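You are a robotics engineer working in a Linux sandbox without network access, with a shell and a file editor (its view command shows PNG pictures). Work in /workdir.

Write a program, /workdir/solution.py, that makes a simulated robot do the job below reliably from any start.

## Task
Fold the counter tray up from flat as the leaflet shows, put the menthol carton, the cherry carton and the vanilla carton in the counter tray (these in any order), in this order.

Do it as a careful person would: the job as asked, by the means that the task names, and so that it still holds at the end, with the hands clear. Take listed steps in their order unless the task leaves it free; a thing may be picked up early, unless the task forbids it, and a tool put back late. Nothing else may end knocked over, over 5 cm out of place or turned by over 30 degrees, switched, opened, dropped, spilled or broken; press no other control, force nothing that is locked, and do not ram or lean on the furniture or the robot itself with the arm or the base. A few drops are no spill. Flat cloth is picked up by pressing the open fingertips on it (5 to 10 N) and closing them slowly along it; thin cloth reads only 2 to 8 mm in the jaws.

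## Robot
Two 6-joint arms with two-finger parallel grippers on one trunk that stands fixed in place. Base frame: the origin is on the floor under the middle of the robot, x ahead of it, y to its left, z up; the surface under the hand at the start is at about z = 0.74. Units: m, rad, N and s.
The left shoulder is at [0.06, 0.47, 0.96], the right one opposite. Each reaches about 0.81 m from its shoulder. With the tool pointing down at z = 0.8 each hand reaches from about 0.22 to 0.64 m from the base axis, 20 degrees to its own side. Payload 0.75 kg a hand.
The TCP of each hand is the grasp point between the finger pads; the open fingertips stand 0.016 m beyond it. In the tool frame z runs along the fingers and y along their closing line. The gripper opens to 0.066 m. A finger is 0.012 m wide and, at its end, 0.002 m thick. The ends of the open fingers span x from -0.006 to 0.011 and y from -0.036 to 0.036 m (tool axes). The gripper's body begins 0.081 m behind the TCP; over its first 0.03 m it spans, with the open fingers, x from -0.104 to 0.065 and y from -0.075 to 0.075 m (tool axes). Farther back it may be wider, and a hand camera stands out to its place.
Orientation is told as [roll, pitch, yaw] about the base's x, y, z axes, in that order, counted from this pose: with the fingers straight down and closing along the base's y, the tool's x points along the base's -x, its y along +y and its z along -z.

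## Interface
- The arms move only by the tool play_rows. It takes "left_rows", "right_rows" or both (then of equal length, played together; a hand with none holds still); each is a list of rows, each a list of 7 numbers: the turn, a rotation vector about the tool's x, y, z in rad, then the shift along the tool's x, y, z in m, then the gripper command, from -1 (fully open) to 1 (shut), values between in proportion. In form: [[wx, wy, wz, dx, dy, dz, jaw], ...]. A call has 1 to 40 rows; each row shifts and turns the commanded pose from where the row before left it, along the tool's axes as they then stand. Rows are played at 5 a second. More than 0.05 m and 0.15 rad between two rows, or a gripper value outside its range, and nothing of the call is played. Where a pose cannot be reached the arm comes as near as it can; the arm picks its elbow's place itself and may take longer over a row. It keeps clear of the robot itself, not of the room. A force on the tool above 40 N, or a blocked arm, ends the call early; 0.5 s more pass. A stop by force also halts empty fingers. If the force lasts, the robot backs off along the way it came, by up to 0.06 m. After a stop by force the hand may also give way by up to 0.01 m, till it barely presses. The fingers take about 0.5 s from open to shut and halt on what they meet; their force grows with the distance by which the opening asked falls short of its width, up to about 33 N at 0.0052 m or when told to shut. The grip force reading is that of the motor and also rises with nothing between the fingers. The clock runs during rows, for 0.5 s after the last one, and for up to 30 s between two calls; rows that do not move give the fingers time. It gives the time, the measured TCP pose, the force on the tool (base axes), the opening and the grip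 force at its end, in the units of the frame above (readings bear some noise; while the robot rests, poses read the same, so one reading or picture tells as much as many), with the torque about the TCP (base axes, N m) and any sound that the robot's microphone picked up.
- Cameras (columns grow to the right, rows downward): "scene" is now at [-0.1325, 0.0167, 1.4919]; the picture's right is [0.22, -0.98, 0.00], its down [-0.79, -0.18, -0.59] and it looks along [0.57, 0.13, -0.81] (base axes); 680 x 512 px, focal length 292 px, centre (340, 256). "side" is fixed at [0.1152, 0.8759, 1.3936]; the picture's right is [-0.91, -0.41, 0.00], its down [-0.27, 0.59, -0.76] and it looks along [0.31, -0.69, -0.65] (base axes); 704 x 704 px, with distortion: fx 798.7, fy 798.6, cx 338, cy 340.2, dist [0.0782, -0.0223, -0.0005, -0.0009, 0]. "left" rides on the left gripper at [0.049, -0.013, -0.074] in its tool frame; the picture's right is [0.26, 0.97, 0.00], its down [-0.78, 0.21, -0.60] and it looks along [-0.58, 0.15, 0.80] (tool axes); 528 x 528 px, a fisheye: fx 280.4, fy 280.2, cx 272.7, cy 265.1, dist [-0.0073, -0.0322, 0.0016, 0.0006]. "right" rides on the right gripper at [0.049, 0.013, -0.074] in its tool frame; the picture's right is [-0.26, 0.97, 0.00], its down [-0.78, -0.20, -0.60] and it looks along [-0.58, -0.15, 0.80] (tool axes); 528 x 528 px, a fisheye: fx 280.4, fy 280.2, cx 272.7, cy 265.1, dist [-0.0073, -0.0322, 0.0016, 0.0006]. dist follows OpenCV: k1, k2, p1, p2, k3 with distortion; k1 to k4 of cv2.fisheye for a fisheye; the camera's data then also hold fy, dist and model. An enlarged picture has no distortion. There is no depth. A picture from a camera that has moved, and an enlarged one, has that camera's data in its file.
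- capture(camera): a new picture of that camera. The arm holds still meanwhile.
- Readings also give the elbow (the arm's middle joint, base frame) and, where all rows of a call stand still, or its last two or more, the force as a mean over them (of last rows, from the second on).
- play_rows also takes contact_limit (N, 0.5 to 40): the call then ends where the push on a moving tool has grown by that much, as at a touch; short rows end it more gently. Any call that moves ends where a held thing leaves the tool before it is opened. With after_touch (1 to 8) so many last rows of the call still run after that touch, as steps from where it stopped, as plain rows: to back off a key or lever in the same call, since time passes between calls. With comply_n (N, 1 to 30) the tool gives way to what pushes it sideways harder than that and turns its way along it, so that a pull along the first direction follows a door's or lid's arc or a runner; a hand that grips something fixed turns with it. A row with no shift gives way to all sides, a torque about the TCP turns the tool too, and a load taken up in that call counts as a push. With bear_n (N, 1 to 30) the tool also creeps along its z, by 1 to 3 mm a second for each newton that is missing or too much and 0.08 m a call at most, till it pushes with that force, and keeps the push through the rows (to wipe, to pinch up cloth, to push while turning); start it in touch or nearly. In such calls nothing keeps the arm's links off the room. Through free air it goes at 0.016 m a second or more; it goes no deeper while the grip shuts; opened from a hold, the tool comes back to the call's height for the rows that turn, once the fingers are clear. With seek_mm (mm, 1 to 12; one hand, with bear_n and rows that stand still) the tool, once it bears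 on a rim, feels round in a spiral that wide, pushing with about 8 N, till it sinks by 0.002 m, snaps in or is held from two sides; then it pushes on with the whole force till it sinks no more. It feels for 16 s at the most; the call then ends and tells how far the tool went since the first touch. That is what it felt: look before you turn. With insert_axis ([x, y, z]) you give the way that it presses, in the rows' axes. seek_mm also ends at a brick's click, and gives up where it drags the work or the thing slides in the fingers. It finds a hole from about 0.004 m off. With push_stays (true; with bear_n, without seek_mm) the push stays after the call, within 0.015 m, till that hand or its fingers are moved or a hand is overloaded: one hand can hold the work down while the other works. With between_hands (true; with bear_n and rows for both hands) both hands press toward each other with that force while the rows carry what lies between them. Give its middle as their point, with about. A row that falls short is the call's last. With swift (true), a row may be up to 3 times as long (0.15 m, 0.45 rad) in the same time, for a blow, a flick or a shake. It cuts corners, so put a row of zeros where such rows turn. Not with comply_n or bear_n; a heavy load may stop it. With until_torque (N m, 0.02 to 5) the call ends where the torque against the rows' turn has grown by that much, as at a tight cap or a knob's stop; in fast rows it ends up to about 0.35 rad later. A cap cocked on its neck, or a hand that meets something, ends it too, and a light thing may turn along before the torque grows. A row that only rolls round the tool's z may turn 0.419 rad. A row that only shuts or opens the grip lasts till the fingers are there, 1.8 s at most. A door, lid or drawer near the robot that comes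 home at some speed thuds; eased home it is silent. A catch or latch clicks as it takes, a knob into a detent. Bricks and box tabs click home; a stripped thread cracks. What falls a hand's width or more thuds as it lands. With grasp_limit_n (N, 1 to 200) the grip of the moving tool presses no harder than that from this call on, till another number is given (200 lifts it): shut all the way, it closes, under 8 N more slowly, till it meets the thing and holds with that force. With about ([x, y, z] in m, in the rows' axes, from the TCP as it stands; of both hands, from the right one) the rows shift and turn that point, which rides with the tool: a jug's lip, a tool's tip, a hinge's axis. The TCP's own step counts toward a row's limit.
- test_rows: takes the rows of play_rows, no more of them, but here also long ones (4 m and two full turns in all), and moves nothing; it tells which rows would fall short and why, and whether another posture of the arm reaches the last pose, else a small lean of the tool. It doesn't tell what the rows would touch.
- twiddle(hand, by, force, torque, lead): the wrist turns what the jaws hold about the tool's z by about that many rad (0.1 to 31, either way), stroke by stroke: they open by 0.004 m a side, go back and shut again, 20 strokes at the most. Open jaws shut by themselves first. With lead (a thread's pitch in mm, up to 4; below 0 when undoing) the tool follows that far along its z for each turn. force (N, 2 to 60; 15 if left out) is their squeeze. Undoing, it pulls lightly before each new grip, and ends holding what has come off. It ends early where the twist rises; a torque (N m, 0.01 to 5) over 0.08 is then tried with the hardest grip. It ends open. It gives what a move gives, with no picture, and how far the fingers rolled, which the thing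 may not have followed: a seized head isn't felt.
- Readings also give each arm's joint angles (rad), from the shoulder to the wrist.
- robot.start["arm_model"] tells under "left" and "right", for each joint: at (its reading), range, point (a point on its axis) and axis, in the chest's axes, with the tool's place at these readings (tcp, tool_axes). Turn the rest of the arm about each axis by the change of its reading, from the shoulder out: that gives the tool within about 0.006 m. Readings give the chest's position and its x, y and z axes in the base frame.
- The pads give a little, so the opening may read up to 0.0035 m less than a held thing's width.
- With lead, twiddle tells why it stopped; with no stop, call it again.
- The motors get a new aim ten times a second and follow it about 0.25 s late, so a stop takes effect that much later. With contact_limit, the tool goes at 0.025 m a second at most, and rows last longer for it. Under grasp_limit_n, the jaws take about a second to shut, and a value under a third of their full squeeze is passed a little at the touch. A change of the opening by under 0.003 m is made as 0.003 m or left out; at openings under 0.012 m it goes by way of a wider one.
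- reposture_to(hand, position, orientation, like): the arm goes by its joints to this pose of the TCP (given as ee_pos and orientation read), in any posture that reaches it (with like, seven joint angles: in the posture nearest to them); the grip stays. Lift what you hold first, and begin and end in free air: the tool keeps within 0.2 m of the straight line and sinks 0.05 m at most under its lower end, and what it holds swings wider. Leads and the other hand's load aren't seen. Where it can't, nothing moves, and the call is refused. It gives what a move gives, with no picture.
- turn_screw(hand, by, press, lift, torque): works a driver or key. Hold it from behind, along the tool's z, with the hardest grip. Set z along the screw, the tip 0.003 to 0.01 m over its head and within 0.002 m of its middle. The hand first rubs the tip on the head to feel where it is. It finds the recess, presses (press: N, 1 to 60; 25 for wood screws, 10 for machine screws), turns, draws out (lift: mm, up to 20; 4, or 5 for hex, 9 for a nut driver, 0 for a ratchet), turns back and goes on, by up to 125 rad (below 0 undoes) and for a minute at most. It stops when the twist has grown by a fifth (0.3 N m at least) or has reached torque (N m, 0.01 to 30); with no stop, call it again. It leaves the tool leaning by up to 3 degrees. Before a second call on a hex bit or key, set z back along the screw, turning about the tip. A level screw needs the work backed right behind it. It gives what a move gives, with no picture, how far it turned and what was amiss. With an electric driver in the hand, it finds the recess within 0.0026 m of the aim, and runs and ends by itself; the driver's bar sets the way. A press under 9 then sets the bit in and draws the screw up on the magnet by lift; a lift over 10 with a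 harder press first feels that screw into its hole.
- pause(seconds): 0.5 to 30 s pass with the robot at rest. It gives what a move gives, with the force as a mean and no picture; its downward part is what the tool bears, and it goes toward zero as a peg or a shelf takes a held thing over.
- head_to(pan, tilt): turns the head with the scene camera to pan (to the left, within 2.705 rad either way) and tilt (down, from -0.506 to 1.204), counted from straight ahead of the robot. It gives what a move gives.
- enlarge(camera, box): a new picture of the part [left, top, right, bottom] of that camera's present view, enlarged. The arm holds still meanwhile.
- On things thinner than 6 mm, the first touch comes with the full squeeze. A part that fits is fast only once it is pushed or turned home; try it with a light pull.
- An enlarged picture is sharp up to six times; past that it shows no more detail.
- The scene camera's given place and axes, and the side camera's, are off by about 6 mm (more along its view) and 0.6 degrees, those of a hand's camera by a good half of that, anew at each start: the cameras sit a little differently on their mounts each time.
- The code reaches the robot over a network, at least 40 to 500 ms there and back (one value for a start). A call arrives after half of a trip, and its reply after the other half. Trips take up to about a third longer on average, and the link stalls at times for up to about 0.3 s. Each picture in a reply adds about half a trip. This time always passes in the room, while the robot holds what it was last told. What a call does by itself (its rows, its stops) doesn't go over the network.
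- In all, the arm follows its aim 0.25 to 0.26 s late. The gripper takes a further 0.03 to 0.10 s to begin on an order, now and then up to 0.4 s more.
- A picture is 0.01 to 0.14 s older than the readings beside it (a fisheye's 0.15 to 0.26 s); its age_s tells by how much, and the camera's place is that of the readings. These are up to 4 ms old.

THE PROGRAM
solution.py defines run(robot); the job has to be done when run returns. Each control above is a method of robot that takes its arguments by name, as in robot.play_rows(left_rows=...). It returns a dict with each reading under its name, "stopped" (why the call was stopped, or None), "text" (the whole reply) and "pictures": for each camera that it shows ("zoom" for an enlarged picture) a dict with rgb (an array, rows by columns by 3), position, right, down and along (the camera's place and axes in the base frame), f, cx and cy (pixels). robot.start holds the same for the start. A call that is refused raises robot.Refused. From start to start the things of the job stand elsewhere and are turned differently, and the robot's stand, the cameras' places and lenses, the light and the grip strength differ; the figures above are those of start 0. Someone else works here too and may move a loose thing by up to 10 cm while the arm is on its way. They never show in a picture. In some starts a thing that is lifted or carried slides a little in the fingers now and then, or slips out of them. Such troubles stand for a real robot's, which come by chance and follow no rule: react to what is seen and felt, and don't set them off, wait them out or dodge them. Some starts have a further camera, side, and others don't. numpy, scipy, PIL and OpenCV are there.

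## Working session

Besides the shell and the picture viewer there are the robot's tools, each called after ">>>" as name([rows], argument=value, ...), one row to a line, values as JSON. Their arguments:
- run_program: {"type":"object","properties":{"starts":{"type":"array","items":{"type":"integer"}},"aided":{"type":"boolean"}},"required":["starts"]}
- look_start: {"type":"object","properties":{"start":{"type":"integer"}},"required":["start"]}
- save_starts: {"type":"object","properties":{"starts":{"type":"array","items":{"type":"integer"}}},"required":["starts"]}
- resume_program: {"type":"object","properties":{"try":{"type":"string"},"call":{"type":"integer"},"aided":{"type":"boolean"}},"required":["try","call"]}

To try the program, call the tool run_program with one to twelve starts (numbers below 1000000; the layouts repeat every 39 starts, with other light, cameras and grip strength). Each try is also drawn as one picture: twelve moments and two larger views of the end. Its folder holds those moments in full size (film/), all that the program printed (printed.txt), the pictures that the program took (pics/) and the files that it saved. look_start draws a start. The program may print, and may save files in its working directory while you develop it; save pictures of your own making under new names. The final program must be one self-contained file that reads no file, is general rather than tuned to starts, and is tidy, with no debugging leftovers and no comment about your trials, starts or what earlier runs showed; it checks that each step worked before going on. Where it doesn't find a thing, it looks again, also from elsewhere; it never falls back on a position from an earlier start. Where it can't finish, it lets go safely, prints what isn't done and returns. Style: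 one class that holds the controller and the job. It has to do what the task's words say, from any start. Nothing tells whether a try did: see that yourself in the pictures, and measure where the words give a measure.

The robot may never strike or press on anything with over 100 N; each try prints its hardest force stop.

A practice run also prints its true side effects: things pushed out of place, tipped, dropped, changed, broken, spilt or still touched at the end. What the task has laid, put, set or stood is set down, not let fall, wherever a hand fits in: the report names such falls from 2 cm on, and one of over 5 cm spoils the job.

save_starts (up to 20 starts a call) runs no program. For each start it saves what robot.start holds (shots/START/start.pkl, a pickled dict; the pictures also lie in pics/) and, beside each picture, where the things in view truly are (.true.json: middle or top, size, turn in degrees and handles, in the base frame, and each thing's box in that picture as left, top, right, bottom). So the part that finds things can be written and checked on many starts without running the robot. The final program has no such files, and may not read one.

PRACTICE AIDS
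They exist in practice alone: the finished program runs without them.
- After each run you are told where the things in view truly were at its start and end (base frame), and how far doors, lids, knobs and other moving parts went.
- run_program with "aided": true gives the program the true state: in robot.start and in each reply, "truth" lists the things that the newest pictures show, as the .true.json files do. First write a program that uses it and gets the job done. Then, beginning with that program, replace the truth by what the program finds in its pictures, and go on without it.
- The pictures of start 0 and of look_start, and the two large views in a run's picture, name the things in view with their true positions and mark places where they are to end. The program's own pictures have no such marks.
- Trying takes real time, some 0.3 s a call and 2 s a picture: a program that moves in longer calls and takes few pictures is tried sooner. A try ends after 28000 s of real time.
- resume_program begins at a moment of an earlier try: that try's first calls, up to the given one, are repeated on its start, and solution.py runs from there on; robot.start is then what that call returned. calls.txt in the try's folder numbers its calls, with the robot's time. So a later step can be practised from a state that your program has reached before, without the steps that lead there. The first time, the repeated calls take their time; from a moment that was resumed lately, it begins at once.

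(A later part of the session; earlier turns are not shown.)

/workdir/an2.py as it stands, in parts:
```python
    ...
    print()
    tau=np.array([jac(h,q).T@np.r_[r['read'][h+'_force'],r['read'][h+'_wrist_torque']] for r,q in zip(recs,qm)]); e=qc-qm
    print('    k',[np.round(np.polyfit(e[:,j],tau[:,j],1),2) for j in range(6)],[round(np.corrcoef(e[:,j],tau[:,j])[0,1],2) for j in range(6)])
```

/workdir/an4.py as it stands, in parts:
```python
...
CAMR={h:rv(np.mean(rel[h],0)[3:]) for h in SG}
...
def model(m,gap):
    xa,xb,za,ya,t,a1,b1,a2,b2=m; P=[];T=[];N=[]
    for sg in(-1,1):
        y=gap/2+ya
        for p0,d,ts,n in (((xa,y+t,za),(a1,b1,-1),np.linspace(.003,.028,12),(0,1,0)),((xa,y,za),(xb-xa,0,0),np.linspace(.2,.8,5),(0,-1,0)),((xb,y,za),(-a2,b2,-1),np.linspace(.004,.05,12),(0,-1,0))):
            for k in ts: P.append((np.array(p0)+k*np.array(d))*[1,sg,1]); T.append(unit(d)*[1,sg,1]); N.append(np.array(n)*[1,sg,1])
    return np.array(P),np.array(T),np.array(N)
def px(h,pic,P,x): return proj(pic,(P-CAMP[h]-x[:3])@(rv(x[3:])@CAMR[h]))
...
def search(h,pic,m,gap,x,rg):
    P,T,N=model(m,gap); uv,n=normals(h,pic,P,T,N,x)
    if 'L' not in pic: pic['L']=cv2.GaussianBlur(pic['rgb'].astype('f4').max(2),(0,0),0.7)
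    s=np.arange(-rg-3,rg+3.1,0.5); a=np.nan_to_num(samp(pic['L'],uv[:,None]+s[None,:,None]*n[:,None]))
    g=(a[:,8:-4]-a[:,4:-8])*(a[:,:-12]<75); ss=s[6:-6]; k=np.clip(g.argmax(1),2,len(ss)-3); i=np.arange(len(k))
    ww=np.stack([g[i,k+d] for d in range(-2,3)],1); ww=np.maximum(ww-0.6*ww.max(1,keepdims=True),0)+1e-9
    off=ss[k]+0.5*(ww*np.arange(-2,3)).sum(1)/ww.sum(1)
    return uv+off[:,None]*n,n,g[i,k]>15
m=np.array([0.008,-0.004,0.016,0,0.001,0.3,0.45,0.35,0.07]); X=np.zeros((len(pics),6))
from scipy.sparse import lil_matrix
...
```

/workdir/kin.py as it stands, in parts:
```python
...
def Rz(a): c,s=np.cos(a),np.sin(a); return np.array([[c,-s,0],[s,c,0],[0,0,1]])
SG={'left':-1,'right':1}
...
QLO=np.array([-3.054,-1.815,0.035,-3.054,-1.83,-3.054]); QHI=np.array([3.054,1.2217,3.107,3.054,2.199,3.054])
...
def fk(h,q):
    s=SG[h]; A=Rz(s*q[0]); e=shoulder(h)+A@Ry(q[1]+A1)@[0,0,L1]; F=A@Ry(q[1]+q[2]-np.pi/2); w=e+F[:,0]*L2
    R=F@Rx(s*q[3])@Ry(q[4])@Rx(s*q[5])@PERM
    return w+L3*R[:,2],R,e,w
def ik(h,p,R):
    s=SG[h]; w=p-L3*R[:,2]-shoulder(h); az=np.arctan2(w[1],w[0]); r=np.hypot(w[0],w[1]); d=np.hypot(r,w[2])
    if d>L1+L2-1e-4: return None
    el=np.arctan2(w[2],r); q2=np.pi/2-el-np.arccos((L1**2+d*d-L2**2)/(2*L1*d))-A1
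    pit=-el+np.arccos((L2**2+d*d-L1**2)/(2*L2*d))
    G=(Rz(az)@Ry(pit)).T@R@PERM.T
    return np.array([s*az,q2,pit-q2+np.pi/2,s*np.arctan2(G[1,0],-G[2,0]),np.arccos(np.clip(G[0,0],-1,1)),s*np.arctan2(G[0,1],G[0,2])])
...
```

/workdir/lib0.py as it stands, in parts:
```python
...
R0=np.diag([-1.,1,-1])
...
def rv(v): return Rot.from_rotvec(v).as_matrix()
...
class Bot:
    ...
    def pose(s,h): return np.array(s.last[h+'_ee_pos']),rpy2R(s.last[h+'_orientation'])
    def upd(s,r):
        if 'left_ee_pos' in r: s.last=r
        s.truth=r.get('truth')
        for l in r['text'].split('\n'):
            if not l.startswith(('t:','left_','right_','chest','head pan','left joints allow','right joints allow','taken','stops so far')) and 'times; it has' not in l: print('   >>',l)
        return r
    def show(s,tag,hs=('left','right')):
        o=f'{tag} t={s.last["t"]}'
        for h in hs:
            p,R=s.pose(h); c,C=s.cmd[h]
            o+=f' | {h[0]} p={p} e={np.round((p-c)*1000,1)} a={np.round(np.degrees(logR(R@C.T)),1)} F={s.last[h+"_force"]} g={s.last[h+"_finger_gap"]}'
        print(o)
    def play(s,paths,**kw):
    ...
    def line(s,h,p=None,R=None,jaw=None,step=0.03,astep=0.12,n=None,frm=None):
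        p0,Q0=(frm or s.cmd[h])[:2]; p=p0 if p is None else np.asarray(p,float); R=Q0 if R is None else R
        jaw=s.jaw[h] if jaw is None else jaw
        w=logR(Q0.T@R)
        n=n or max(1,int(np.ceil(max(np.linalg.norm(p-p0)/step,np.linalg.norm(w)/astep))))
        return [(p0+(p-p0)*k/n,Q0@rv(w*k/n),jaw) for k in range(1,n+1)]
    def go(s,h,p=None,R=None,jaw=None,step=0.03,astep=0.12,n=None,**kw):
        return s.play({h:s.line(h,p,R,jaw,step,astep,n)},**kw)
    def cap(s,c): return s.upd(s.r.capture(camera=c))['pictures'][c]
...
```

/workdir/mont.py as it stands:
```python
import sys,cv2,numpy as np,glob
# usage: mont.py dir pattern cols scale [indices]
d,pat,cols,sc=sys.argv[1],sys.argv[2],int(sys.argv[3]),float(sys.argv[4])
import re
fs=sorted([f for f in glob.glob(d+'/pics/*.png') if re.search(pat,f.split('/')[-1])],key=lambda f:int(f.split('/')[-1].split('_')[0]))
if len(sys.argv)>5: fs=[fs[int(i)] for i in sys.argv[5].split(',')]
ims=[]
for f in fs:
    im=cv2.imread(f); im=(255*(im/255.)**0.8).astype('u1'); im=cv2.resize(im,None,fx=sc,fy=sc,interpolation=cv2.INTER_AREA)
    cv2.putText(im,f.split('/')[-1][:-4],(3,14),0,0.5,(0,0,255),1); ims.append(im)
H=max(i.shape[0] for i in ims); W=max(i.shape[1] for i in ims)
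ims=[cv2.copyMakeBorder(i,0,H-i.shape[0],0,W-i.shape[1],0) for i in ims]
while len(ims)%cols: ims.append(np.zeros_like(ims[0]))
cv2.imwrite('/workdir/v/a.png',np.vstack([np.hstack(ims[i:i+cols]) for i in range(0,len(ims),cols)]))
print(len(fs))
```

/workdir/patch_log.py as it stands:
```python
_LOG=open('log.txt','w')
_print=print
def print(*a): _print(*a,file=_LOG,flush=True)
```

```bash
cd /workdir && python3 -c "
import pickle,numpy as np,json,glob
P=pickle.load(open('poses.pkl','rb'))
for s in range(39):
    p=P[s]
    T={}
    for f in glob.glob(f'shots/{s}/pics/*.true.json'):
        d=json.load(open(f))
        for t in (d if isinstance(d,list) else d['things']):
            T[t['name']]=t
    o=f'{s} ({p[0]:.3f},{p[1]:.3f},{np.degrees(p[2])%180:.0f}) '+('S ' if glob.glob(f'shots/{s}/pics/*side.png') else '- ')
    for n in T:
        if 'carton' in n and 'goal' not in n or 'leaf' in n:
            c=T[n].get('centre') or T[n].get('top'); o+=f'{n[:3]}({c[0]:.2f},{c[1]:.2f},{T[n].get(\"yaw\")}) '
    print(o)
"
```

```text
0 (0.502,0.354,101) S men(0.44,0.06,22.0) che(0.30,-0.30,-1.0) van(0.45,-0.11,39.0) 
1 (0.277,0.052,85) S men(0.52,0.35,-119.0) che(0.51,-0.03,69.0) van(0.35,-0.36,-63.0) 
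2 (0.484,-0.003,108) S men(0.54,0.30,19.0) che(0.50,-0.32,-114.0) van(0.37,-0.32,-19.0) cou(0.77,-0.12,-81.0) 
3 (0.396,0.087,91) S men(0.47,0.36,-32.0) che(0.53,-0.28,166.0) van(0.43,-0.27,-174.0) 
4 (0.373,-0.052,64) S men(0.54,0.32,-3.0) che(0.31,-0.36,-147.0) van(0.43,-0.25,65.0) 
5 (0.428,0.083,90) S men(0.56,0.41,69.0) che(0.55,-0.18,-170.0) van(0.66,-0.18,-92.0) 
6 (0.454,-0.076,70) S men(0.39,0.35,48.0) che(0.47,-0.41,-85.0) van(0.56,-0.33,176.0) 
7 (0.414,-0.098,80) S men(0.44,0.25,-43.0) che(0.64,-0.37,-59.0) van(0.44,-0.38,141.0) 
8 (0.432,-0.061,103) S men(0.50,0.33,114.0) che(0.34,-0.43,-57.0) van(0.44,-0.43,-90.0) 
9 (0.369,-0.022,68) S men(0.42,0.26,-6.0) che(0.52,-0.28,-21.0) van(0.31,-0.31,-29.0) 
10 (0.465,-0.060,115) S men(0.50,0.41,-85.0) che(0.63,-0.28,-143.0) van(0.48,-0.34,-174.0) 
11 (0.532,0.048,86) S men(0.61,0.35,-54.0) che(0.43,-0.29,-79.0) van(0.33,-0.18,29.0) 
12 (0.323,0.044,56) S men(0.42,0.36,-131.0) che(0.54,-0.26,-137.0) van(0.37,-0.32,75.0) 
13 (0.386,0.096,83) S men(0.63,0.39,39.0) che(0.66,-0.12,148.0) van(0.45,-0.19,-56.0) 
14 (0.291,-0.066,109) S men(0.44,0.21,9.0) che(0.33,-0.39,48.0) van(0.49,-0.31,163.0) cou(0.63,0.01,-82.0) 
15 (0.418,-0.033,119) S men(0.40,0.41,-21.0) che(0.31,-0.41,165.0) van(0.34,-0.27,10.0) 
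16 (0.361,-0.025,68) S men(0.63,0.10,-95.0) che(0.56,-0.22,-24.0) van(0.38,-0.36,-64.0) 
17 (0.480,0.045,76) S men(0.66,0.37,169.0) che(0.65,-0.26,108.0) van(0.41,-0.34,123.0) 
18 (0.440,0.015,81) S men(0.44,0.35,77.0) che(0.64,-0.20,-173.0) van(0.40,-0.43,106.0) 
19 (0.452,-0.035,62) S men(0.65,0.21,151.0) che(0.62,-0.38,114.0) van(0.37,-0.34,62.0) 
20 (0.301,0.021,60) S men(0.36,0.28,-142.0) che(0.39,-0.43,-140.0) van(0.50,-0.18,112.0) 
21 (0.370,-0.042,97) S men(0.64,0.30,-30.0) che(0.39,-0.41,-68.0) van(0.57,-0.29,30.0) 
22 (0.437,-0.113,118) S men(0.30,0.28,-51.0) che(0.31,-0.33,-163.0) van(0.58,-0.40,-28.0) 
23 (0.388,-0.103,104) S men(0.58,0.22,-27.0) che(0.65,-0.31,152.0) van(0.36,-0.37,98.0) 
24 (0.356,-0.016,39) S men(0.51,0.36,-9.0) che(0.43,-0.26,85.0) van(0.30,-0.27,174.0) 
25 (0.514,0.049,72) S men(0.41,0.29,51.0) che(0.32,-0.09,172.0) van(0.54,-0.34,43.0) 
26 (0.307,0.025,90) S men(0.42,0.39,135.0) che(0.47,-0.29,78.0) van(0.35,-0.29,-134.0) 
27 (0.319,0.015,100) S men(0.48,0.22,153.0) che(0.48,-0.22,-19.0) van(0.45,-0.34,138.0) 
28 (0.432,0.044,117) S men(0.62,0.29,-35.0) che(0.30,-0.28,2.0) van(0.45,-0.24,151.0) 
29 (0.372,-0.000,77) S men(0.41,0.40,30.0) che(0.51,-0.25,-61.0) van(0.42,-0.24,-179.0) 
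30 (0.501,-0.033,104) S men(0.57,0.31,69.0) che(0.61,-0.33,-20.0) van(0.30,-0.15,-124.0) 
31 (0.362,-0.005,145) S men(0.45,0.29,140.0) che(0.51,-0.39,64.0) van(0.32,-0.29,-29.0) 
32 (0.449,0.042,87) S men(0.44,0.34,-152.0) che(0.54,-0.28,152.0) van(0.34,-0.27,62.0) 
33 (0.383,0.014,88) S men(0.55,0.41,-117.0) che(0.60,-0.29,134.0) van(0.40,-0.31,-142.0) 
34 (0.351,-0.113,80) S men(0.46,0.33,-129.0) che(0.53,-0.27,90.0) van(0.61,-0.24,-133.0) 
35 (0.420,-0.008,120) S men(0.40,0.34,138.0) che(0.50,-0.28,-141.0) van(0.35,-0.29,112.0) 
36 (0.408,-0.069,88) S men(0.45,0.24,-121.0) che(0.47,-0.37,151.0) van(0.28,-0.41,-90.0) 
37 (0.308,-0.054,105) S men(0.30,0.29,4.0) che(0.50,-0.33,-6.0) van(0.36,-0.43,136.0) 
38 (0.398,0.028,63) S men(0.47,0.33,18.0) che(0.61,-0.19,-62.0) van(0.34,-0.23,-24.0) 
```

```bash
cd /workdir && cat > e9.py <<'EOF'
def run(robot):
    b=Bot(robot); out=[]
    b.play({h:b.line(h,[0.36,-0.2*SG[h],0.95],R0,-1) for h in SG})
    for jaw in (-1,-0.5,0,0.5,1):
        b.play({h:b.line(h,jaw=jaw,n=5) for h in SG})
        for h in SG: out.append((h,b.cap(h),b.last[h+'_finger_gap'],b.pose(h)))
    pickle.dump(out,open('out.pkl','wb'))
EOF
cat patch_log.py lib0.py kin.py e9.py > solution.py
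```

```text
(no output)
```

>>> run_program(starts=[33,21])

```text
start 33: the program ran to its end; ended at 13 s after 16 calls; force stops 0; side effects: none; picture: runs/013_start33/film.png
truly, at the start (base frame, m): counter tray middle [0.383, 0.014, 0.741], turned 88.0 degrees; menthol carton middle [0.546, 0.413, 0.762], turned -117.0 degrees; counter tray inside top [0.379, 0.014, 0.743], turned 88.0 degrees; cherry carton middle [0.604, -0.29, 0.762], turned 134.0 degrees; vanilla carton middle [0.396, -0.309, 0.762], turned -142.0 degrees; counter tray right wall top middle [0.388, 0.186, 0.741], turned to 0.0 degrees (shut 90.0, open 0.0); counter tray right outer wall middle [0.387, 0.156, 0.741], turned to 0.0 degrees (shut 90.0, open 0.0); counter tray right inner wall middle [0.389, 0.216, 0.741], turned to 0.0 degrees (shut 90.0, open 0.0); counter tray right back ear middle [0.3, 0.156, 0.741], turned to 0.0 degrees (shut 90.0, open 0.0); counter tray right front ear middle [0.474, 0.151, 0.741], turned to 0.0 degrees (shut 90.0, open 0.0); counter tray back wall middle [0.295, 0.016, 0.741], turned to 0.0 degrees (shut 90.0, open 0.0); counter tray front wall middle [0.472, 0.012, 0.741], turned to 0.0 degrees (shut 90.0, open 0.0); counter tray left inner wall middle [0.378, -0.188, 0.741], turned to 0.0 degrees (shut 90.0, open 0.0); counter tray left wall top middle [0.379, -0.158, 0.741], turned to 0.0 degrees (shut 90.0, open 0.0); counter tray left outer wall middle [0.38, -0.129, 0.741], turned to 0.0 degrees (shut 90.0, open 0.0); counter tray left back ear middle [0.293, -0.123, 0.741], turned to 0.0 degrees (shut 90.0, open 0.0)
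truly, at the end (base frame, m): counter tray middle [0.383, 0.014, 0.741], turned 88.0 degrees; menthol carton middle [0.546, 0.413, 0.762], turned -117.0 degrees; counter tray inside top [0.379, 0.014, 0.743], turned 88.0 degrees; cherry carton middle [0.604, -0.29, 0.762], turned 134.0 degrees; vanilla carton middle [0.396, -0.309, 0.762], turned -142.0 degrees; counter tray right inner wall middle [0.389, 0.216, 0.741], turned to 0.0 degrees (shut 90.0, open 0.0); counter tray right wall top middle [0.388, 0.186, 0.741], turned to 0.0 degrees (shut 90.0, open 0.0); counter tray right outer wall middle [0.387, 0.156, 0.741], turned to 0.0 degrees (shut 90.0, open 0.0); counter tray left inner wall middle [0.378, -0.188, 0.741], turned to 0.0 degrees (shut 90.0, open 0.0); counter tray left wall top middle [0.379, -0.158, 0.741], turned to 0.0 degrees (shut 90.0, open 0.0); counter tray right back ear middle [0.3, 0.156, 0.741], turned to 0.0 degrees (shut 90.0, open 0.0); counter tray left outer wall middle [0.38, -0.129, 0.741], turned to 0.0 degrees (shut 90.0, open 0.0); counter tray left back ear middle [0.293, -0.123, 0.741], turned to 0.0 degrees (shut 90.0, open 0.0); counter tray right front ear middle [0.474, 0.151, 0.741], turned to 0.0 degrees (shut 90.0, open 0.0); counter tray left front ear middle [0.466, -0.128, 0.741], turned to 0.0 degrees (shut 90.0, open 0.0); counter tray back wall middle [0.295, 0.016, 0.741], turned to 0.0 degrees (shut 90.0, open 0.0)
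truly, parts that move: counter tray right wall top turns from 90 (shut) to 0 (open) degrees: 0 at the start, 0 to 0 on the way, 0 at the end; counter tray right outer wall turns from 90 (shut) to 0 (open) degrees: 0 at the start, 0 to 0 on the way, 0 at the end; counter tray right inner wall turns from 90 (shut) to 0 (open) degrees: 0 at the start, 0 to 0 on the way, 0 at the end; counter tray right back ear turns from 90 (shut) to 0 (open) degrees: 0 at the start, 0 to 0 on the way, 0 at the end; counter tray right front ear turns from 90 (shut) to 0 (open) degrees: 0 at the start, 0 to 0 on the way, 0 at the end; counter tray back wall turns from 90 (shut) to 0 (open) degrees: 0 at the start, 0 to 0 on the way, 0 at the end; counter tray front wall turns from 90 (shut) to 0 (open) degrees: 0 at the start, 0 to 0 on the way, 0 at the end; counter tray left inner wall turns from 90 (shut) to 0 (open) degrees: 0 at the start, 0 to 0 on the way, 0 at the end

start 21: the program ran to its end; ended at 14 s after 16 calls; force stops 0; side effects: none; picture: runs/013_start21/film.png
truly, at the start (base frame, m): counter tray middle [0.37, -0.042, 0.741], turned -83.0 degrees; menthol carton middle [0.639, 0.3, 0.762], turned -30.0 degrees; counter tray inside top [0.374, -0.042, 0.743], turned -83.0 degrees; cherry carton middle [0.391, -0.408, 0.762], turned -68.0 degrees; vanilla carton middle [0.566, -0.286, 0.762], turned 30.0 degrees; counter tray right outer wall middle [0.386, -0.184, 0.741], turned to 0.0 degrees (shut 90.0, open 0.0); counter tray right wall top middle [0.39, -0.214, 0.741], turned to 0.0 degrees (shut 90.0, open 0.0); counter tray right inner wall middle [0.393, -0.243, 0.741], turned to 0.0 degrees (shut 90.0, open 0.0); counter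 tray right front ear middle [0.3, -0.191, 0.741], turned to 0.0 degrees (shut 90.0, open 0.0); counter tray left outer wall middle [0.353, 0.099, 0.741], turned to 0.0 degrees (shut 90.0, open 0.0); counter tray left wall top middle [0.35, 0.129, 0.741], turned to 0.0 degrees (shut 90.0, open 0.0); counter tray right back ear middle [0.472, -0.171, 0.741], turned to 0.0 degrees (shut 90.0, open 0.0); counter tray left front ear middle [0.268, 0.086, 0.741], turned to 0.0 degrees (shut 90.0, open 0.0); counter tray left back ear middle [0.44, 0.106, 0.741], turned to 0.0 degrees (shut 90.0, open 0.0); counter tray left inner wall middle [0.347, 0.158, 0.741], turned to 0.0 degrees (shut 90.0, open 0.0); counter tray front wall middle [0.282, -0.053, 0.741], turned to 0.0 degrees (shut 90.0, open 0.0)
truly, at the end (base frame, m): counter tray middle [0.37, -0.042, 0.741], turned -83.0 degrees; menthol carton middle [0.639, 0.3, 0.762], turned -30.0 degrees; counter tray inside top [0.374, -0.042, 0.743], turned -83.0 degrees; cherry carton middle [0.391, -0.408, 0.762], turned -68.0 degrees; vanilla carton middle [0.566, -0.286, 0.762], turned 30.0 degrees; counter tray left inner wall middle [0.347, 0.158, 0.741], turned to 0.0 degrees (shut 90.0, open 0.0); counter tray right outer wall middle [0.386, -0.184, 0.741], turned to 0.0 degrees (shut 90.0, open 0.0); counter tray left wall top middle [0.35, 0.129, 0.741], turned to 0.0 degrees (shut 90.0, open 0.0); counter tray right wall top middle [0.39, -0.214, 0.741], turned to 0.0 degrees (shut 90.0, open 0.0); counter tray right inner wall middle [0.393, -0.243, 0.741], turned to 0.0 degrees (shut 90.0, open 0.0); counter tray right front ear middle [0.3, -0.191, 0.741], turned to 0.0 degrees (shut 90.0, open 0.0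); counter tray left outer wall middle [0.353, 0.099, 0.741], turned to 0.0 degrees (shut 90.0, open 0.0); counter tray left back ear middle [0.44, 0.106, 0.741], turned to 0.0 degrees (shut 90.0, open 0.0); counter tray right back ear middle [0.472, -0.171, 0.741], turned to 0.0 degrees (shut 90.0, open 0.0); counter tray left front ear middle [0.268, 0.086, 0.741], turned to 0.0 degrees (shut 90.0, open 0.0); counter tray front wall middle [0.282, -0.053, 0.741], turned to 0.0 degrees (shut 90.0, open 0.0)
truly, parts that move: counter tray right outer wall turns from 90 (shut) to 0 (open) degrees: 0 at the start, 0 to 0 on the way, 0 at the end; counter tray right wall top turns from 90 (shut) to 0 (open) degrees: 0 at the start, 0 to 0 on the way, 0 at the end; counter tray right inner wall turns from 90 (shut) to 0 (open) degrees: 0 at the start, 0 to 0 on the way, 0 at the end; counter tray right front ear turns from 90 (shut) to 0 (open) degrees: 0 at the start, 0 to 0 on the way, 0 at the end; counter tray left outer wall turns from 90 (shut) to 0 (open) degrees: 0 at the start, 0 to 0 on the way, 0 at the end; counter tray left wall top turns from 90 (shut) to 0 (open) degrees: 0 at the start, 0 to 0 on the way, 0 at the end; counter tray right back ear turns from 90 (shut) to 0 (open) degrees: 0 at the start, 0 to 0 on the way, 0 at the end; counter tray left front ear turns from 90 (shut) to 0 (open) degrees: 0 at the start, 0 to 0 on the way, 0 at the end
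```

```bash
cd /workdir && python3 mont.py runs/013_start33 'left|right' 4 0.75 2,3,6,7,8,9,10,11; ls runs/013_start33/pics
```

```text
8
000_left.json
000_left.png
000_right.json
000_right.png
000_scene.json
000_scene.png
000_side.json
000_side.png
003_left.json
003_left.png
004_right.json
004_right.png
007_left.json
007_left.png
008_right.json
008_right.png
010_left.json
010_left.png
011_right.json
011_right.png
013_left.json
013_left.png
014_right.json
014_right.png
017_left.json
017_left.png
018_right.json
018_right.png
```

View /workdir/v/a.png

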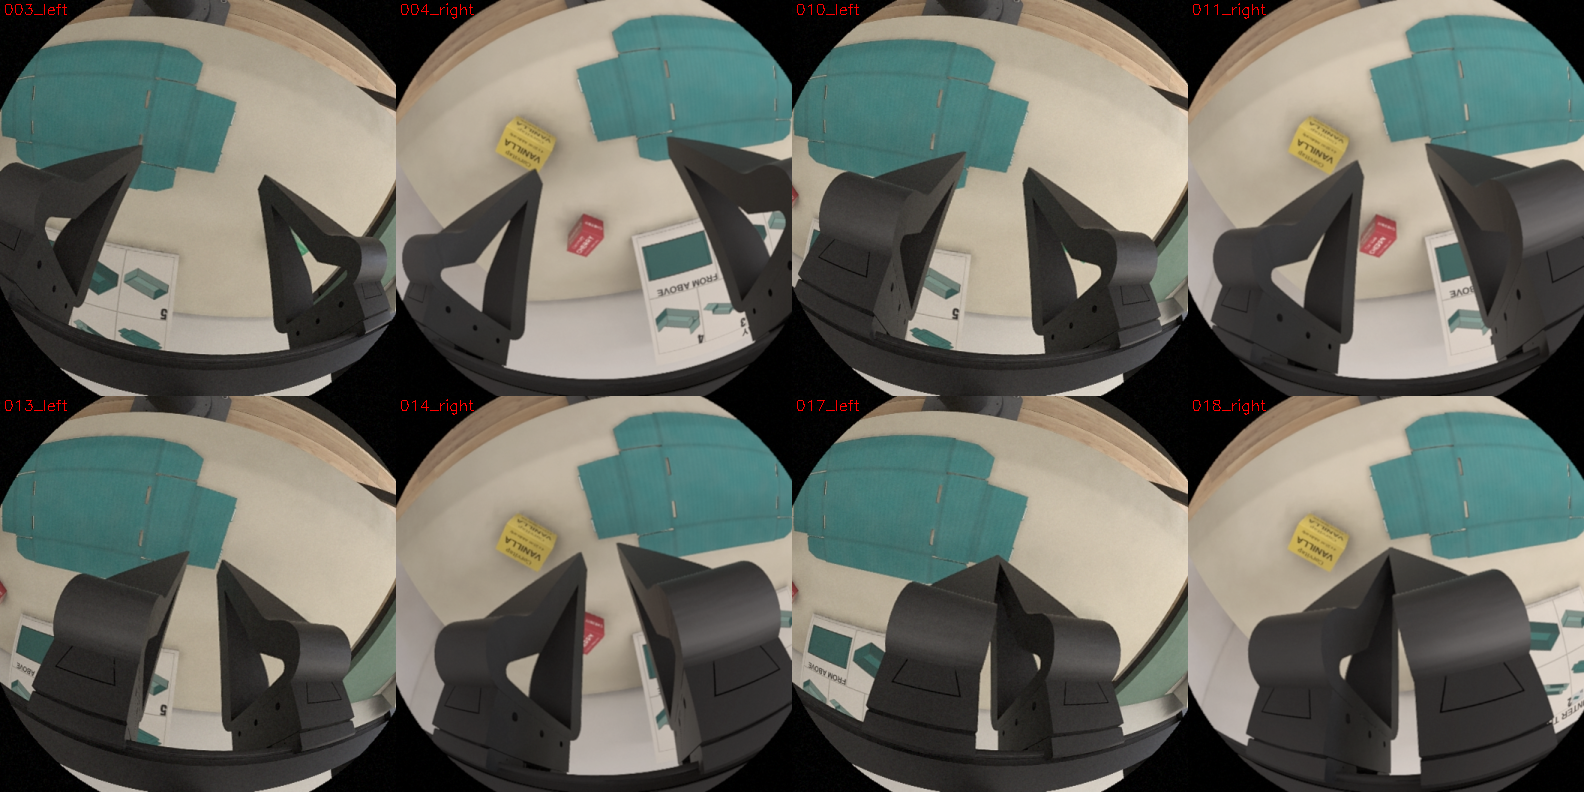

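```bash
cd /workdir && cat > an5.py <<'EOF'
for f in ('lib0.py','kin.py','vis0.py'): exec(open(f).read())
from scipy.optimize import least_squares
src=open('an4.py').read()
exec(src[src.index('CAMP='):src.index('m=np.array([0.008')])
groups=[[p] for p in pics]
for st in (33,21):
    out=pickle.load(open(f'runs/013_start{st}/out.pkl','rb'))
    for k,h in enumerate(SG):
        groups[2*st+k]+=[(h,pic,gap) for hh,pic,gap,_ in out if hh==h and gap>0.01]
    print([o[2] for o in out])
m=np.array([.01126,.00248,.00797,-.00305,.00232,.20872,.4063,.34974,.09432]); X=np.zeros((len(groups),6))
from scipy.sparse import lil_matrix
PR=np.r_[[0.003,0.003,0.008],[0.005]*3]
for rg in (25,20,12,8,4,3,3):
    obs=[[search(h,pic,m,gap,X[i],rg) for (h,pic,gap) in g] for i,g in enumerate(groups)]
    def f(z):
        o=[]; P={}
        for i,g in enumerate(groups):
            x=z[9+6*i:15+6*i]
            for (h,pic,gap),(tg,n,ok) in zip(g,obs[i]):
                if gap not in P: P[gap]=model(z[:9],gap)[0]
                r=((px(h,pic,P[gap],x)-tg)*n).sum(1)*ok/max(0.3,rg/10)
                o.append(np.sign(r)*np.sqrt(np.log1p(r*r)))
            o.append(CAMR[h].T@x[:3]/PR[:3]); o.append(x[3:]/PR[3:])
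        return np.concatenate(o)
    nb=np.r_[0,np.cumsum([58*len(g)+6 for g in groups])]; S=lil_matrix((nb[-1],9+6*len(groups))); S[:,:9]=1
    for i in range(len(groups)): S[nb[i]:nb[i+1],9+6*i:15+6*i]=1
    z=np.r_[m,X.ravel()]
    from scipy.optimize._numdiff import approx_derivative,group_columns
    gc=group_columns(S)
    for it in range(8):
        r=f(z); J=approx_derivative(f,z,method='2-point',abs_step=1e-6,sparsity=(S,gc)).toarray()
        z=z-np.linalg.solve(J.T@J,J.T@r)*0.7
    m=z[:9]; X=z[9:].reshape(-1,6)
    print(rg,np.round(m,5).tolist(),np.median(np.abs(r)),X.mean(0),X.std(0))
print(np.sqrt(np.diag(np.linalg.inv(J.T@J)))[:15]*1e3)
print(np.round([CAMR[g[0][0]].T@X[i,:3]*1e3 for i,g in enumerate(groups)],1).std(0), X[::2].mean(0),X[1::2].mean(0))
for st in (33,21): print(st,X[2*st]*1e3,X[2*st+1]*1e3)
ims=[]
for i in (66,67):
  for (h,pic,gap) in groups[i][1:5:2]:
    im=cv2.resize(pic['rgb'][...,::-1],None,fx=4,fy=4,interpolation=cv2.INTER_CUBIC); im=(255*(im/255.)**0.6).astype('u1')
    for p in px(h,pic,model(m,gap)[0],X[i]): cv2.circle(im,tuple(np.round((p+.5)*4-.5).astype(int).tolist()),2,(0,0,255),-1)
    ims.append(im[650:1250,600:1560])
cv2.imwrite('v/a.png',np.vstack([np.hstack(ims[:2]),np.hstack(ims[2:])]))
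EOF
time python3 an5.py
```

```text
left [ 0.0485 -0.0127 -0.0744 -0.544  -0.4186  1.2639] [0.0006 0.0004 0.0003 0.001  0.0013 0.0011]
right [ 0.0484  0.0128 -0.0754 -0.4484 -0.5825  1.7592] [0.0006 0.0007 0.0003 0.0012 0.0012 0.0011]
[0.0659, 0.0659, 0.05, 0.05, 0.0329, 0.0329, 0.017, 0.017, 0.0, 0.0]
[0.066, 0.066, 0.0499, 0.0499, 0.033, 0.033, 0.0161, 0.0161, 0.0, 0.0]
25 [0.00801, -0.00189, 0.01575, 8e-05, 0.00195, 0.20504, 0.42099, 0.35159, 0.09615] 0.0687301128611692 [ 0.      0.0001 -0.     -0.0005  0.      0.0003] [0.0032 0.002  0.0035 0.0012 0.0007 0.0021]
20 [0.00805, -0.00176, 0.01575, 8e-05, 0.00212, 0.20378, 0.42319, 0.35086, 0.09486] 0.06668645573761997 [ 0.      0.0001 -0.     -0.0005  0.      0.0003] [0.0032 0.002  0.0038 0.0014 0.0008 0.0023]
12 [0.00819, -0.00162, 0.01568, 6e-05, 0.00214, 0.20365, 0.4236, 0.35197, 0.09553] 0.0915113771342507 [ 0.0001  0.0001 -0.0001 -0.0008  0.      0.0003] [0.0032 0.002  0.0036 0.002  0.0013 0.003 ]
8 [0.00848, -0.0013, 0.01541, 4e-05, 0.00217, 0.20417, 0.4219, 0.35291, 0.09594] 0.12004181493912862 [ 0.0004  0.0001 -0.0003 -0.001   0.      0.0003] [0.0032 0.002  0.0036 0.0025 0.002  0.0033]
4 [0.01151, 0.00175, 0.013, 1e-05, 0.00221, 0.20461, 0.42048, 0.35579, 0.09732] 0.20270908159924916 [ 0.0034  0.     -0.0026 -0.0013  0.0002  0.0001] [0.0031 0.002  0.0036 0.0034 0.003  0.0039]
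3 [0.01603, 0.00627, 0.00953, -0.0, 0.0022, 0.20397, 0.42173, 0.35745, 0.09802] 0.2573119564327855 [ 0.0078  0.     -0.0061 -0.0014  0.0004  0.0001] [0.0031 0.002  0.0036 0.0037 0.0033 0.004 ]
3 [0.01611, 0.00636, 0.00946, -1e-05, 0.00221, 0.20399, 0.42164, 0.35753, 0.09806] 0.26190511826832974 [ 0.0079  0.     -0.0061 -0.0014  0.0004  0.0001] [0.0031 0.002  0.0036 0.0037 0.0033 0.004 ]
[0.4616 0.4612 0.6697 0.0194 0.0999 1.6135 4.676  1.7802 0.8153 0.4773 0.1903 0.6808 1.566  1.9524 1.1319]
[2.662  2.1885 4.2868] [ 0.0079 -0.0002 -0.0067 -0.0032  0.001  -0.0015] [ 0.008   0.0003 -0.0055  0.0005 -0.0002  0.0017]
33 [ 12.3696  -0.3112 -13.2852  -1.1627   5.6141  -3.029 ] [ 6.4119 -1.5314 -6.2213 -0.1031 -1.6792 -2.0079]
21 [ 4.0025 -0.935   0.4569 -3.52    2.2869 -1.2026] [  8.1219   0.7002  -4.2237  -2.6262   0.5822 -10.5706]
real	0m11.060s
user	0m16.852s
sys	0m0.742s
```

View /workdir/v/a.png

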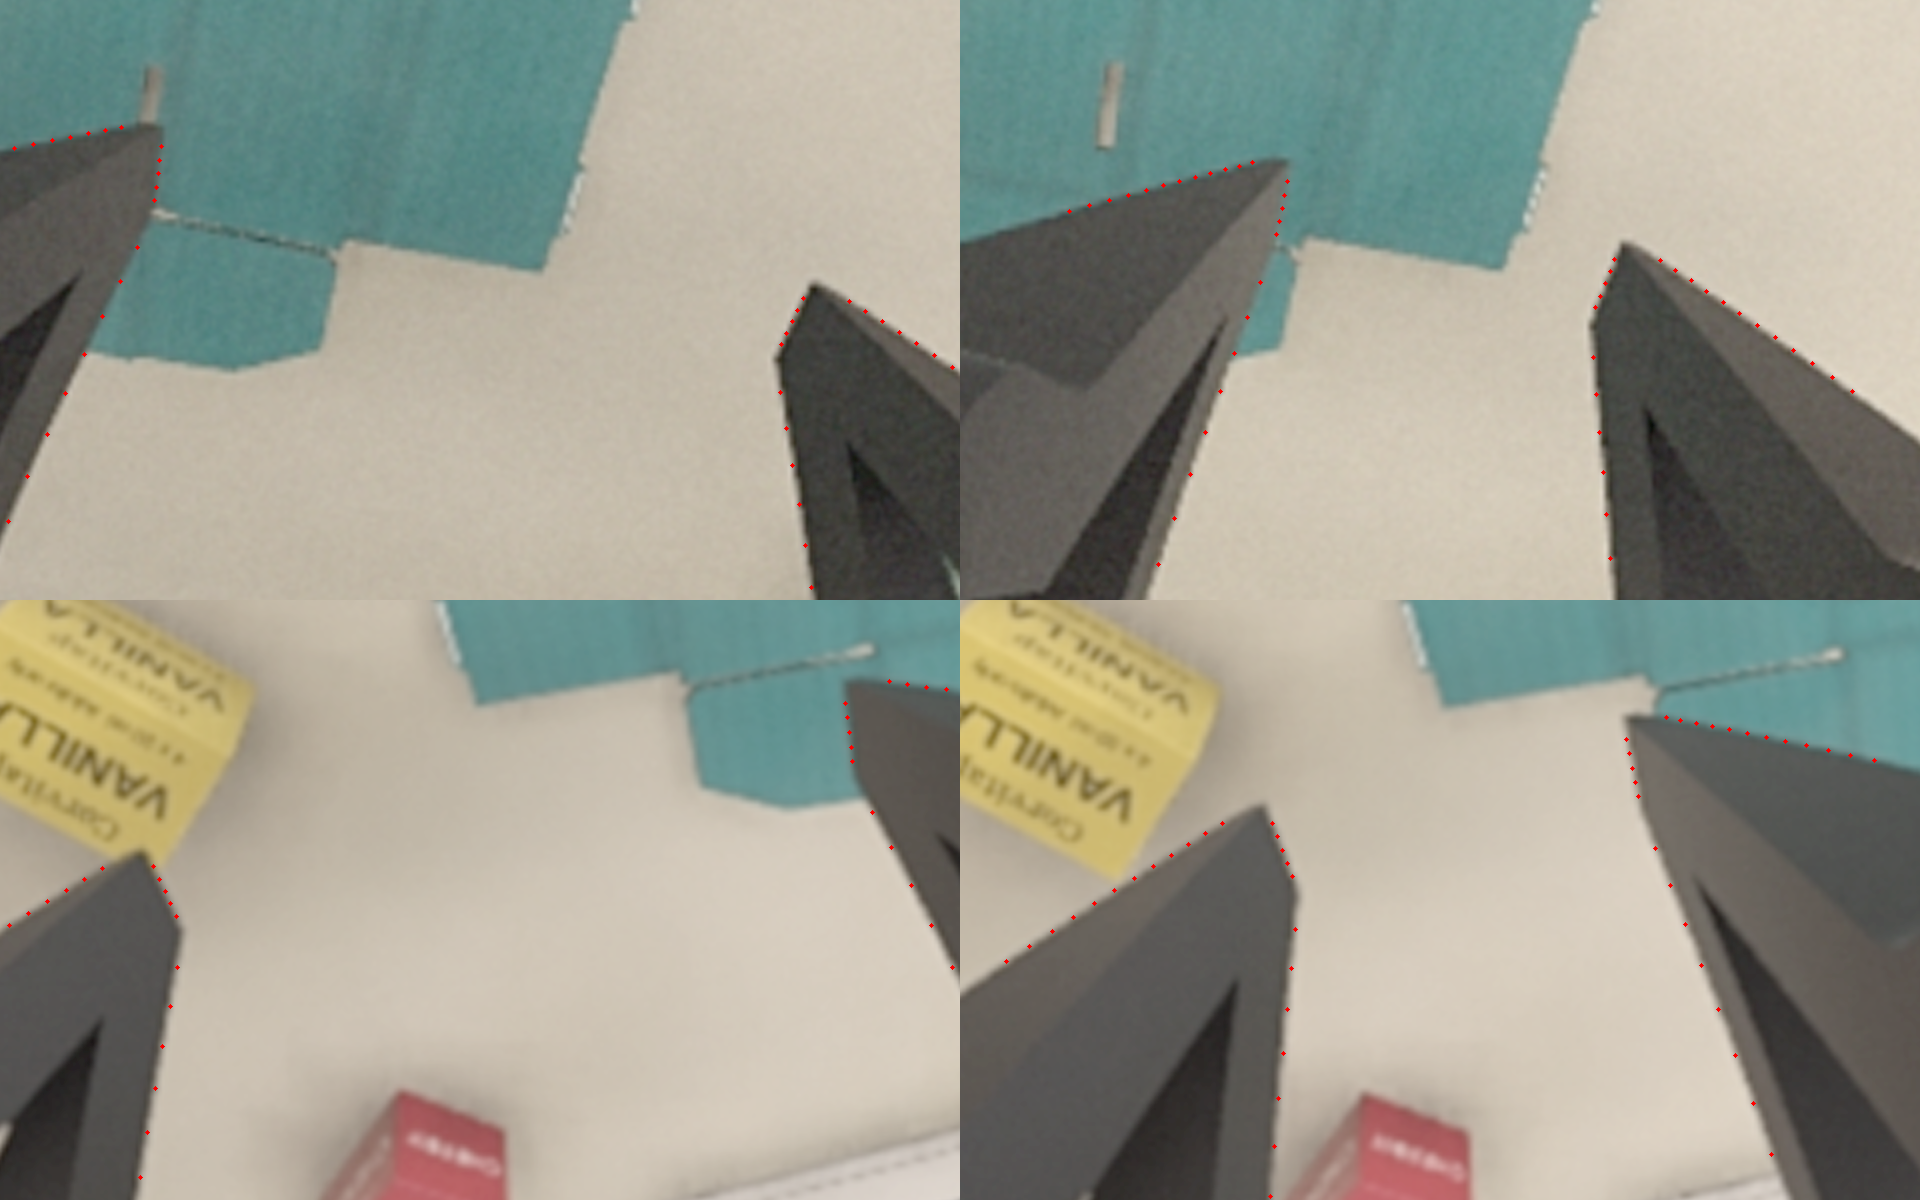

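```bash
cd /workdir && python3 an2.py; cat e7.py; cat an1.py
```

```text
33 left 28 0 rms mm [0.85 0.6  0.63] deg [0.1  0.26 0.11]
33 left 28 1 rms mm [0.87 0.55 0.64] deg [0.09 0.24 0.1 ]
33 left 28 2 rms mm [0.86 0.54 0.61] deg [0.09 0.24 0.1 ]
   off [-0.71 -0.21  0.49  1.7   0.6  -2.68] cam [  6.    0.3 -10.2] [0.08 0.13 0.19] flex [-0.    0.04 -0.15 -0.63 -0.49  1.18] bl [-0.02  0.02  0.02 -0.01  0.02  0.03] meanG [ 0.   -8.25 -3.61  0.06 -0.17 -0.01]
     j0 +: 2.9±2.3  -: -1.7±1.8     j1 +: 8.7±2.6  -: -26.8±4.5     j2 +: 11.7±3.8  -: -0.3±5.1     j3 +: 8.4±7.5  -: 1.6±5.0     j4 +: -2.4±3.4  -: -10.5±3.2     j5 +: 4.2±5.7  -: -4.1±6.2
    k [array([-60.37,   0.06]), array([8.8 , 0.53]), array([-298.82,    1.73]), array([-2.88,  0.01]), array([152.15,   0.95]), array([ 0.67, -0.  ])] [np.float64(-0.41), np.float64(0.22), np.float64(-0.86), np.float64(-0.14), np.float64(0.49), np.float64(0.11)]
33 right 27 0 rms mm [1.32 1.41 0.85] deg [0.28 0.25 0.16]
33 right 27 1 rms mm [1.16 1.41 0.89] deg [0.29 0.2  0.15]
33 right 27 2 rms mm [1.1  1.26 0.81] deg [0.29 0.2  0.16]
   off [ 1.11  1.13  0.17 -1.75 -2.41  2.44] cam [-0.7 -1.4 -4.7] [-0.16 -0.3   0.17] flex [-0.   -0.12  0.18  0.23 -1.25 -2.76] bl [-0.03 -0.    0.08  0.33 -0.01  0.06] meanG [ 0.   -8.57 -3.64 -0.06 -0.17 -0.01]
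     j0 +: 4.8±1.4  -: -1.1±2.0     j1 +: 8.1±1.9  -: -30.1±7.5     j2 +: 9.9±5.6  -: -8.4±3.9     j3 +: 8.2±4.6  -: 4.5±4.1     j4 +: 3.7±5.1  -: -6.7±4.7     j5 +: -0.2±3.9  -: -4.5±2.8
    k [array([-79.29,   0.19]), array([4.33, 0.33]), array([-258.68,    0.66]), array([ 4.68, -0.01]), array([48.46,  0.46]), array([-0.01,  0.  ])] [np.float64(-0.56), np.float64(0.07), np.float64(-0.9), np.float64(0.13), np.float64(0.21), np.float64(-0.0)]
21 left 28 0 rms mm [0.73 0.82 0.48] deg [0.13 0.29 0.13]
21 left 28 1 rms mm [0.8  0.75 0.43] deg [0.15 0.26 0.13]
21 left 28 2 rms mm [0.7  0.67 0.45] deg [0.15 0.27 0.11]
   off [-0.03 -0.2  -0.49  0.68 -0.25  3.53] cam [-3.3 -0.   5.4] [-0.06 -0.05 -0.25] flex [-0.    0.02  0.13 -0.26 -0.43 -1.53] bl [-0.1   0.01  0.01 -0.06  0.02  0.01] meanG [ 0.   -8.72 -3.73  0.04 -0.18 -0.01]
     j0 +: 4.5±2.6  -: -0.6±1.7     j1 +: 12.9±8.1  -: -26.9±5.6     j2 +: 8.8±5.9  -: -1.3±13.2     j3 +: 2.5±4.8  -: -4.1±7.1     j4 +: -3.3±7.9  -: -7.1±4.9     j5 +: 8.6±7.3  -: -1.0±4.6
    k [array([-45.89,   0.04]), array([10.19,  0.52]), array([-140.51,    0.48]), array([-4.19, -0.01]), array([45.38,  0.19]), array([0.65, 0.  ])] [np.float64(-0.3), np.float64(0.21), np.float64(-0.52), np.float64(-0.21), np.float64(0.14), np.float64(0.13)]
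21 right 24 0 rms mm [0.97 0.97 0.76] deg [0.22 0.19 0.13]
21 right 24 1 rms mm [0.87 1.01 0.76] deg [0.22 0.18 0.12]
21 right 24 2 rms mm [0.87 0.8  0.73] deg [0.22 0.19 0.13]
   off [ 1.03  1.04 -0.28 -2.48 -0.65 -2.06] cam [-0.   1.7  0.5] [-0.19 -0.17 -0.15] flex [-0.   -0.1   0.09  0.27 -0.76 -1.18] bl [0.07 0.   0.06 0.09 0.   0.04] meanG [ 0.   -7.76 -3.43 -0.05 -0.16 -0.01]
     j0 +: 2.2±2.2  -: -2.5±2.2     j1 +: 11.8±1.8  -: -26.8±3.5     j2 +: 6.7±3.5  -: -9.9±3.9     j3 +: 8.2±6.1  -: 3.6±5.2     j4 +: 2.2±3.9  -: -4.4±5.2     j5 +: 0.6±5.3  -: -9.5±6.9
    k [array([-58.65,  -0.06]), array([-10.54,   0.13]), array([-248.9 ,   -0.12]), array([-1.76, -0.01]), array([70.72,  0.27]), array([-1.09, -0.  ])] [np.float64(-0.39), np.float64(-0.21), np.float64(-0.92), np.float64(-0.08), np.float64(0.29), np.float64(-0.18)]
def run(robot):
    b=Bot(robot); rng=np.random.default_rng(1)
    t=b.thing('counter tray'); C=np.array(t['centre']); C[2]=0.74; a=np.radians(t['yaw'])
    U=np.array([np.cos(a),np.sin(a),0]); U=U*np.sign(U[1]); Z=np.array([0,0,1.]); V=np.cross(U,Z)
    W=lambda u,v,z:C+u*U+v*V+z*Z
    park={'left':np.array([0.33,0.42,1.02]),'right':np.array([0.33,-0.42,1.02])}
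    b.play({h:b.line(h,park[h]) for h in park})
    out={'truth':b.truth,'zoom':[],'data':[]}
    for u in (-0.15,0,0.15):
        out['zoom'].append(b.zoom_at('scene',W(u,0,0),0.16))
    for h in ('right','left'):
        s=SG[h]; n=0
        while n<14:
            p=W(-s*rng.uniform(0.0,0.16),rng.uniform(-0.08,0.08),rng.uniform(0.06,0.14))
            R=rv([rng.uniform(-0.1,0.5)*s,rng.uniform(-0.4,0.2),0])@Rz(s*rng.uniform(-1.6,2.0))@R0
            q=ik(h,p,R)
            if q is None or (q>QHI-0.15).any() or (q<QLO+0.15).any() or q[4]<0.3 or abs(q[3])>1.3 or (p-0.2*R[:,2])[0]<0.27: continue
            n+=1
            b.go(h,p,R,-1 if n%4 else 1)
            for k in range(4):
                if k==0: b.go(h,n=2)
                else:
                    b.go(h,b.cmd[h][0]+rng.normal(size=3)*[0.01,0.01,0.006],rv(rng.normal(size=3)*0.03)@b.cmd[h][1],step=0.005)
                rec={'h':h,'cmd':b.cmd[h],'read':{k:v for k,v in b.last.items() if k not in('pictures','truth')}}
                if k in (0,3): rec['pic']=b.cap(h)
                out['data'].append(rec)
        b.go(h,park[h],R0)
    pickle.dump(out,open('out.pkl','wb'))
for f in ('lib0.py','kin.py','vis0.py'): exec(open(f).read())
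import sys
poses=pickle.load(open('poses.pkl','rb')); res={}
for st in (33,21):
    out=pickle.load(open(f'runs/010_start{st}/out.pkl','rb')); x,y,a=poses[st]; C=np.array([x,y,0.74]); T=Rz(a); dbg=[]
    for rec in out['data']:
        if 'pic' not in rec: continue
        h=rec['h']; pic=rec['pic']; c,Rc=cam_of(pic)
        c2,R2,n,med,sd=fit_flat(pic,T.T@(c-C),T.T@Rc,dbg=dbg)
        c2=C+T@c2; R2=T@R2
        p=np.array(rec['read'][h+'_ee_pos']); R=rpy2R(rec['read'][h+'_orientation']); D=R2@Rc.T
        p2=c2+D@(p-c)
        rec['true']=(p2,D@R,n,sd); rec.pop('pic')
        if st==33: print(h[0],n,f'{med:.2f}',np.round(sd[:3]*1e3,1),'dp',np.round((p2-p)*1e3,1),'dR tool',np.round(np.degrees(R.T@logR(D)),1),'q',np.round(q6(rec['read'][h+'_joint angles']),2))
    res[st]=out['data']
    if st==33: cv2.imwrite('v/a.png',np.vstack([np.hstack([cv2.resize(i,None,fx=.66,fy=.66,interpolation=cv2.INTER_AREA) for i in dbg[k:k+16:4]]) for k in (0,16,32)]))
pickle.dump(res,open('cal.pkl','wb'))
```

```bash
cd /workdir
cat > e10.py <<'EOF'
def run(robot):
    b=Bot(robot); out=[]; rng=np.random.default_rng(0)
    for h in SG:
        p=np.array([0.36,-0.25*SG[h],0.98]); q=ik(h,p,R0)
        b.upd(robot.reposture_to(hand=h,position=p.tolist(),orientation=[0,0,0],like=np.insert(q,2,0).tolist())); b.cmd[h]=(p,R0); b.show('rep')
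    def rec(tag,sg):
        out.append((tag,{h:(ik(h,*b.cmd[h]),ik(h,*b.pose(h)),np.r_[b.last[h+'_force'],b.last[h+'_wrist_torque']],sg[h]) for h in SG}))
    for n in range(12):
        q0={}
        for h in SG:
            s=SG[h]
            while True:
                p=np.array([rng.uniform(0.28,0.5),-s*rng.uniform(0.14,0.3),rng.uniform(0.83,0.93)])
                R=rv([rng.uniform(-0.3,0.6)*s,rng.uniform(-0.4,0.3),0])@Rz(s*rng.uniform(-1.0,1.6))@R0
                q=ik(h,p,R)
                if q is None or (q>QHI-0.15).any() or (q<QLO+0.15).any() or q[4]<0.4 or abs(q[3])>1.2 or (p-0.2*R[:,2])[0]<0.27: continue
                q0[h]=q; break
        b.play({h:b.line(h,*fk(h,q0[h])[:2],1) for h in SG})
        sg={h:rng.choice([-1,1],6) for h in SG}; A=np.array([.02,.04,.025,.025,.025,.025])
        for k,(m,n_) in enumerate(((1,4),(-1,8),(1,3))):
            b.play({h:b.line(h,*fk(h,q0[h]+m*sg[h]*A)[:2],n=n_*2 if k==2 else n_) for h in SG})
            if k: rec('free',{h:m*sg[h] for h in SG})
    # stiffness against the table
    P={h:np.array([0.34,-0.27*SG[h]-0.0,0.80]) for h in SG}; P['right']=np.array([0.30,-0.25,0.8])
    b.play({h:b.line(h,P[h]+[0,0,0.08],R0,1) for h in SG}); b.play({h:b.line(h,P[h],R0,1) for h in SG})
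    for h in SG:
        z=0.775
        for i in range(25):
            z-=0.003; b.go(h,[*P[h][:2],z]); b.show('down',[h]); rec('press'+h,sg)
            if b.pose(h)[0][2]-z>0.016: break
        p=b.cmd[h][0].copy()
        for d in ((5,0),(10,0),(0,0),(-5,0),(-10,0),(0,0),(0,5),(0,10),(0,0),(0,-5),(0,-10),(0,0)):
            b.go(h,p+np.r_[d,0]*1e-3,n=2); b.show(f'side{d}',[h]); rec('press'+h,sg)
        b.go(h,P[h])
    pickle.dump(out,open('out.pkl','wb'))
EOF
cat patch_log.py lib0.py kin.py e10.py > solution.py
```

```text
(no output)
```

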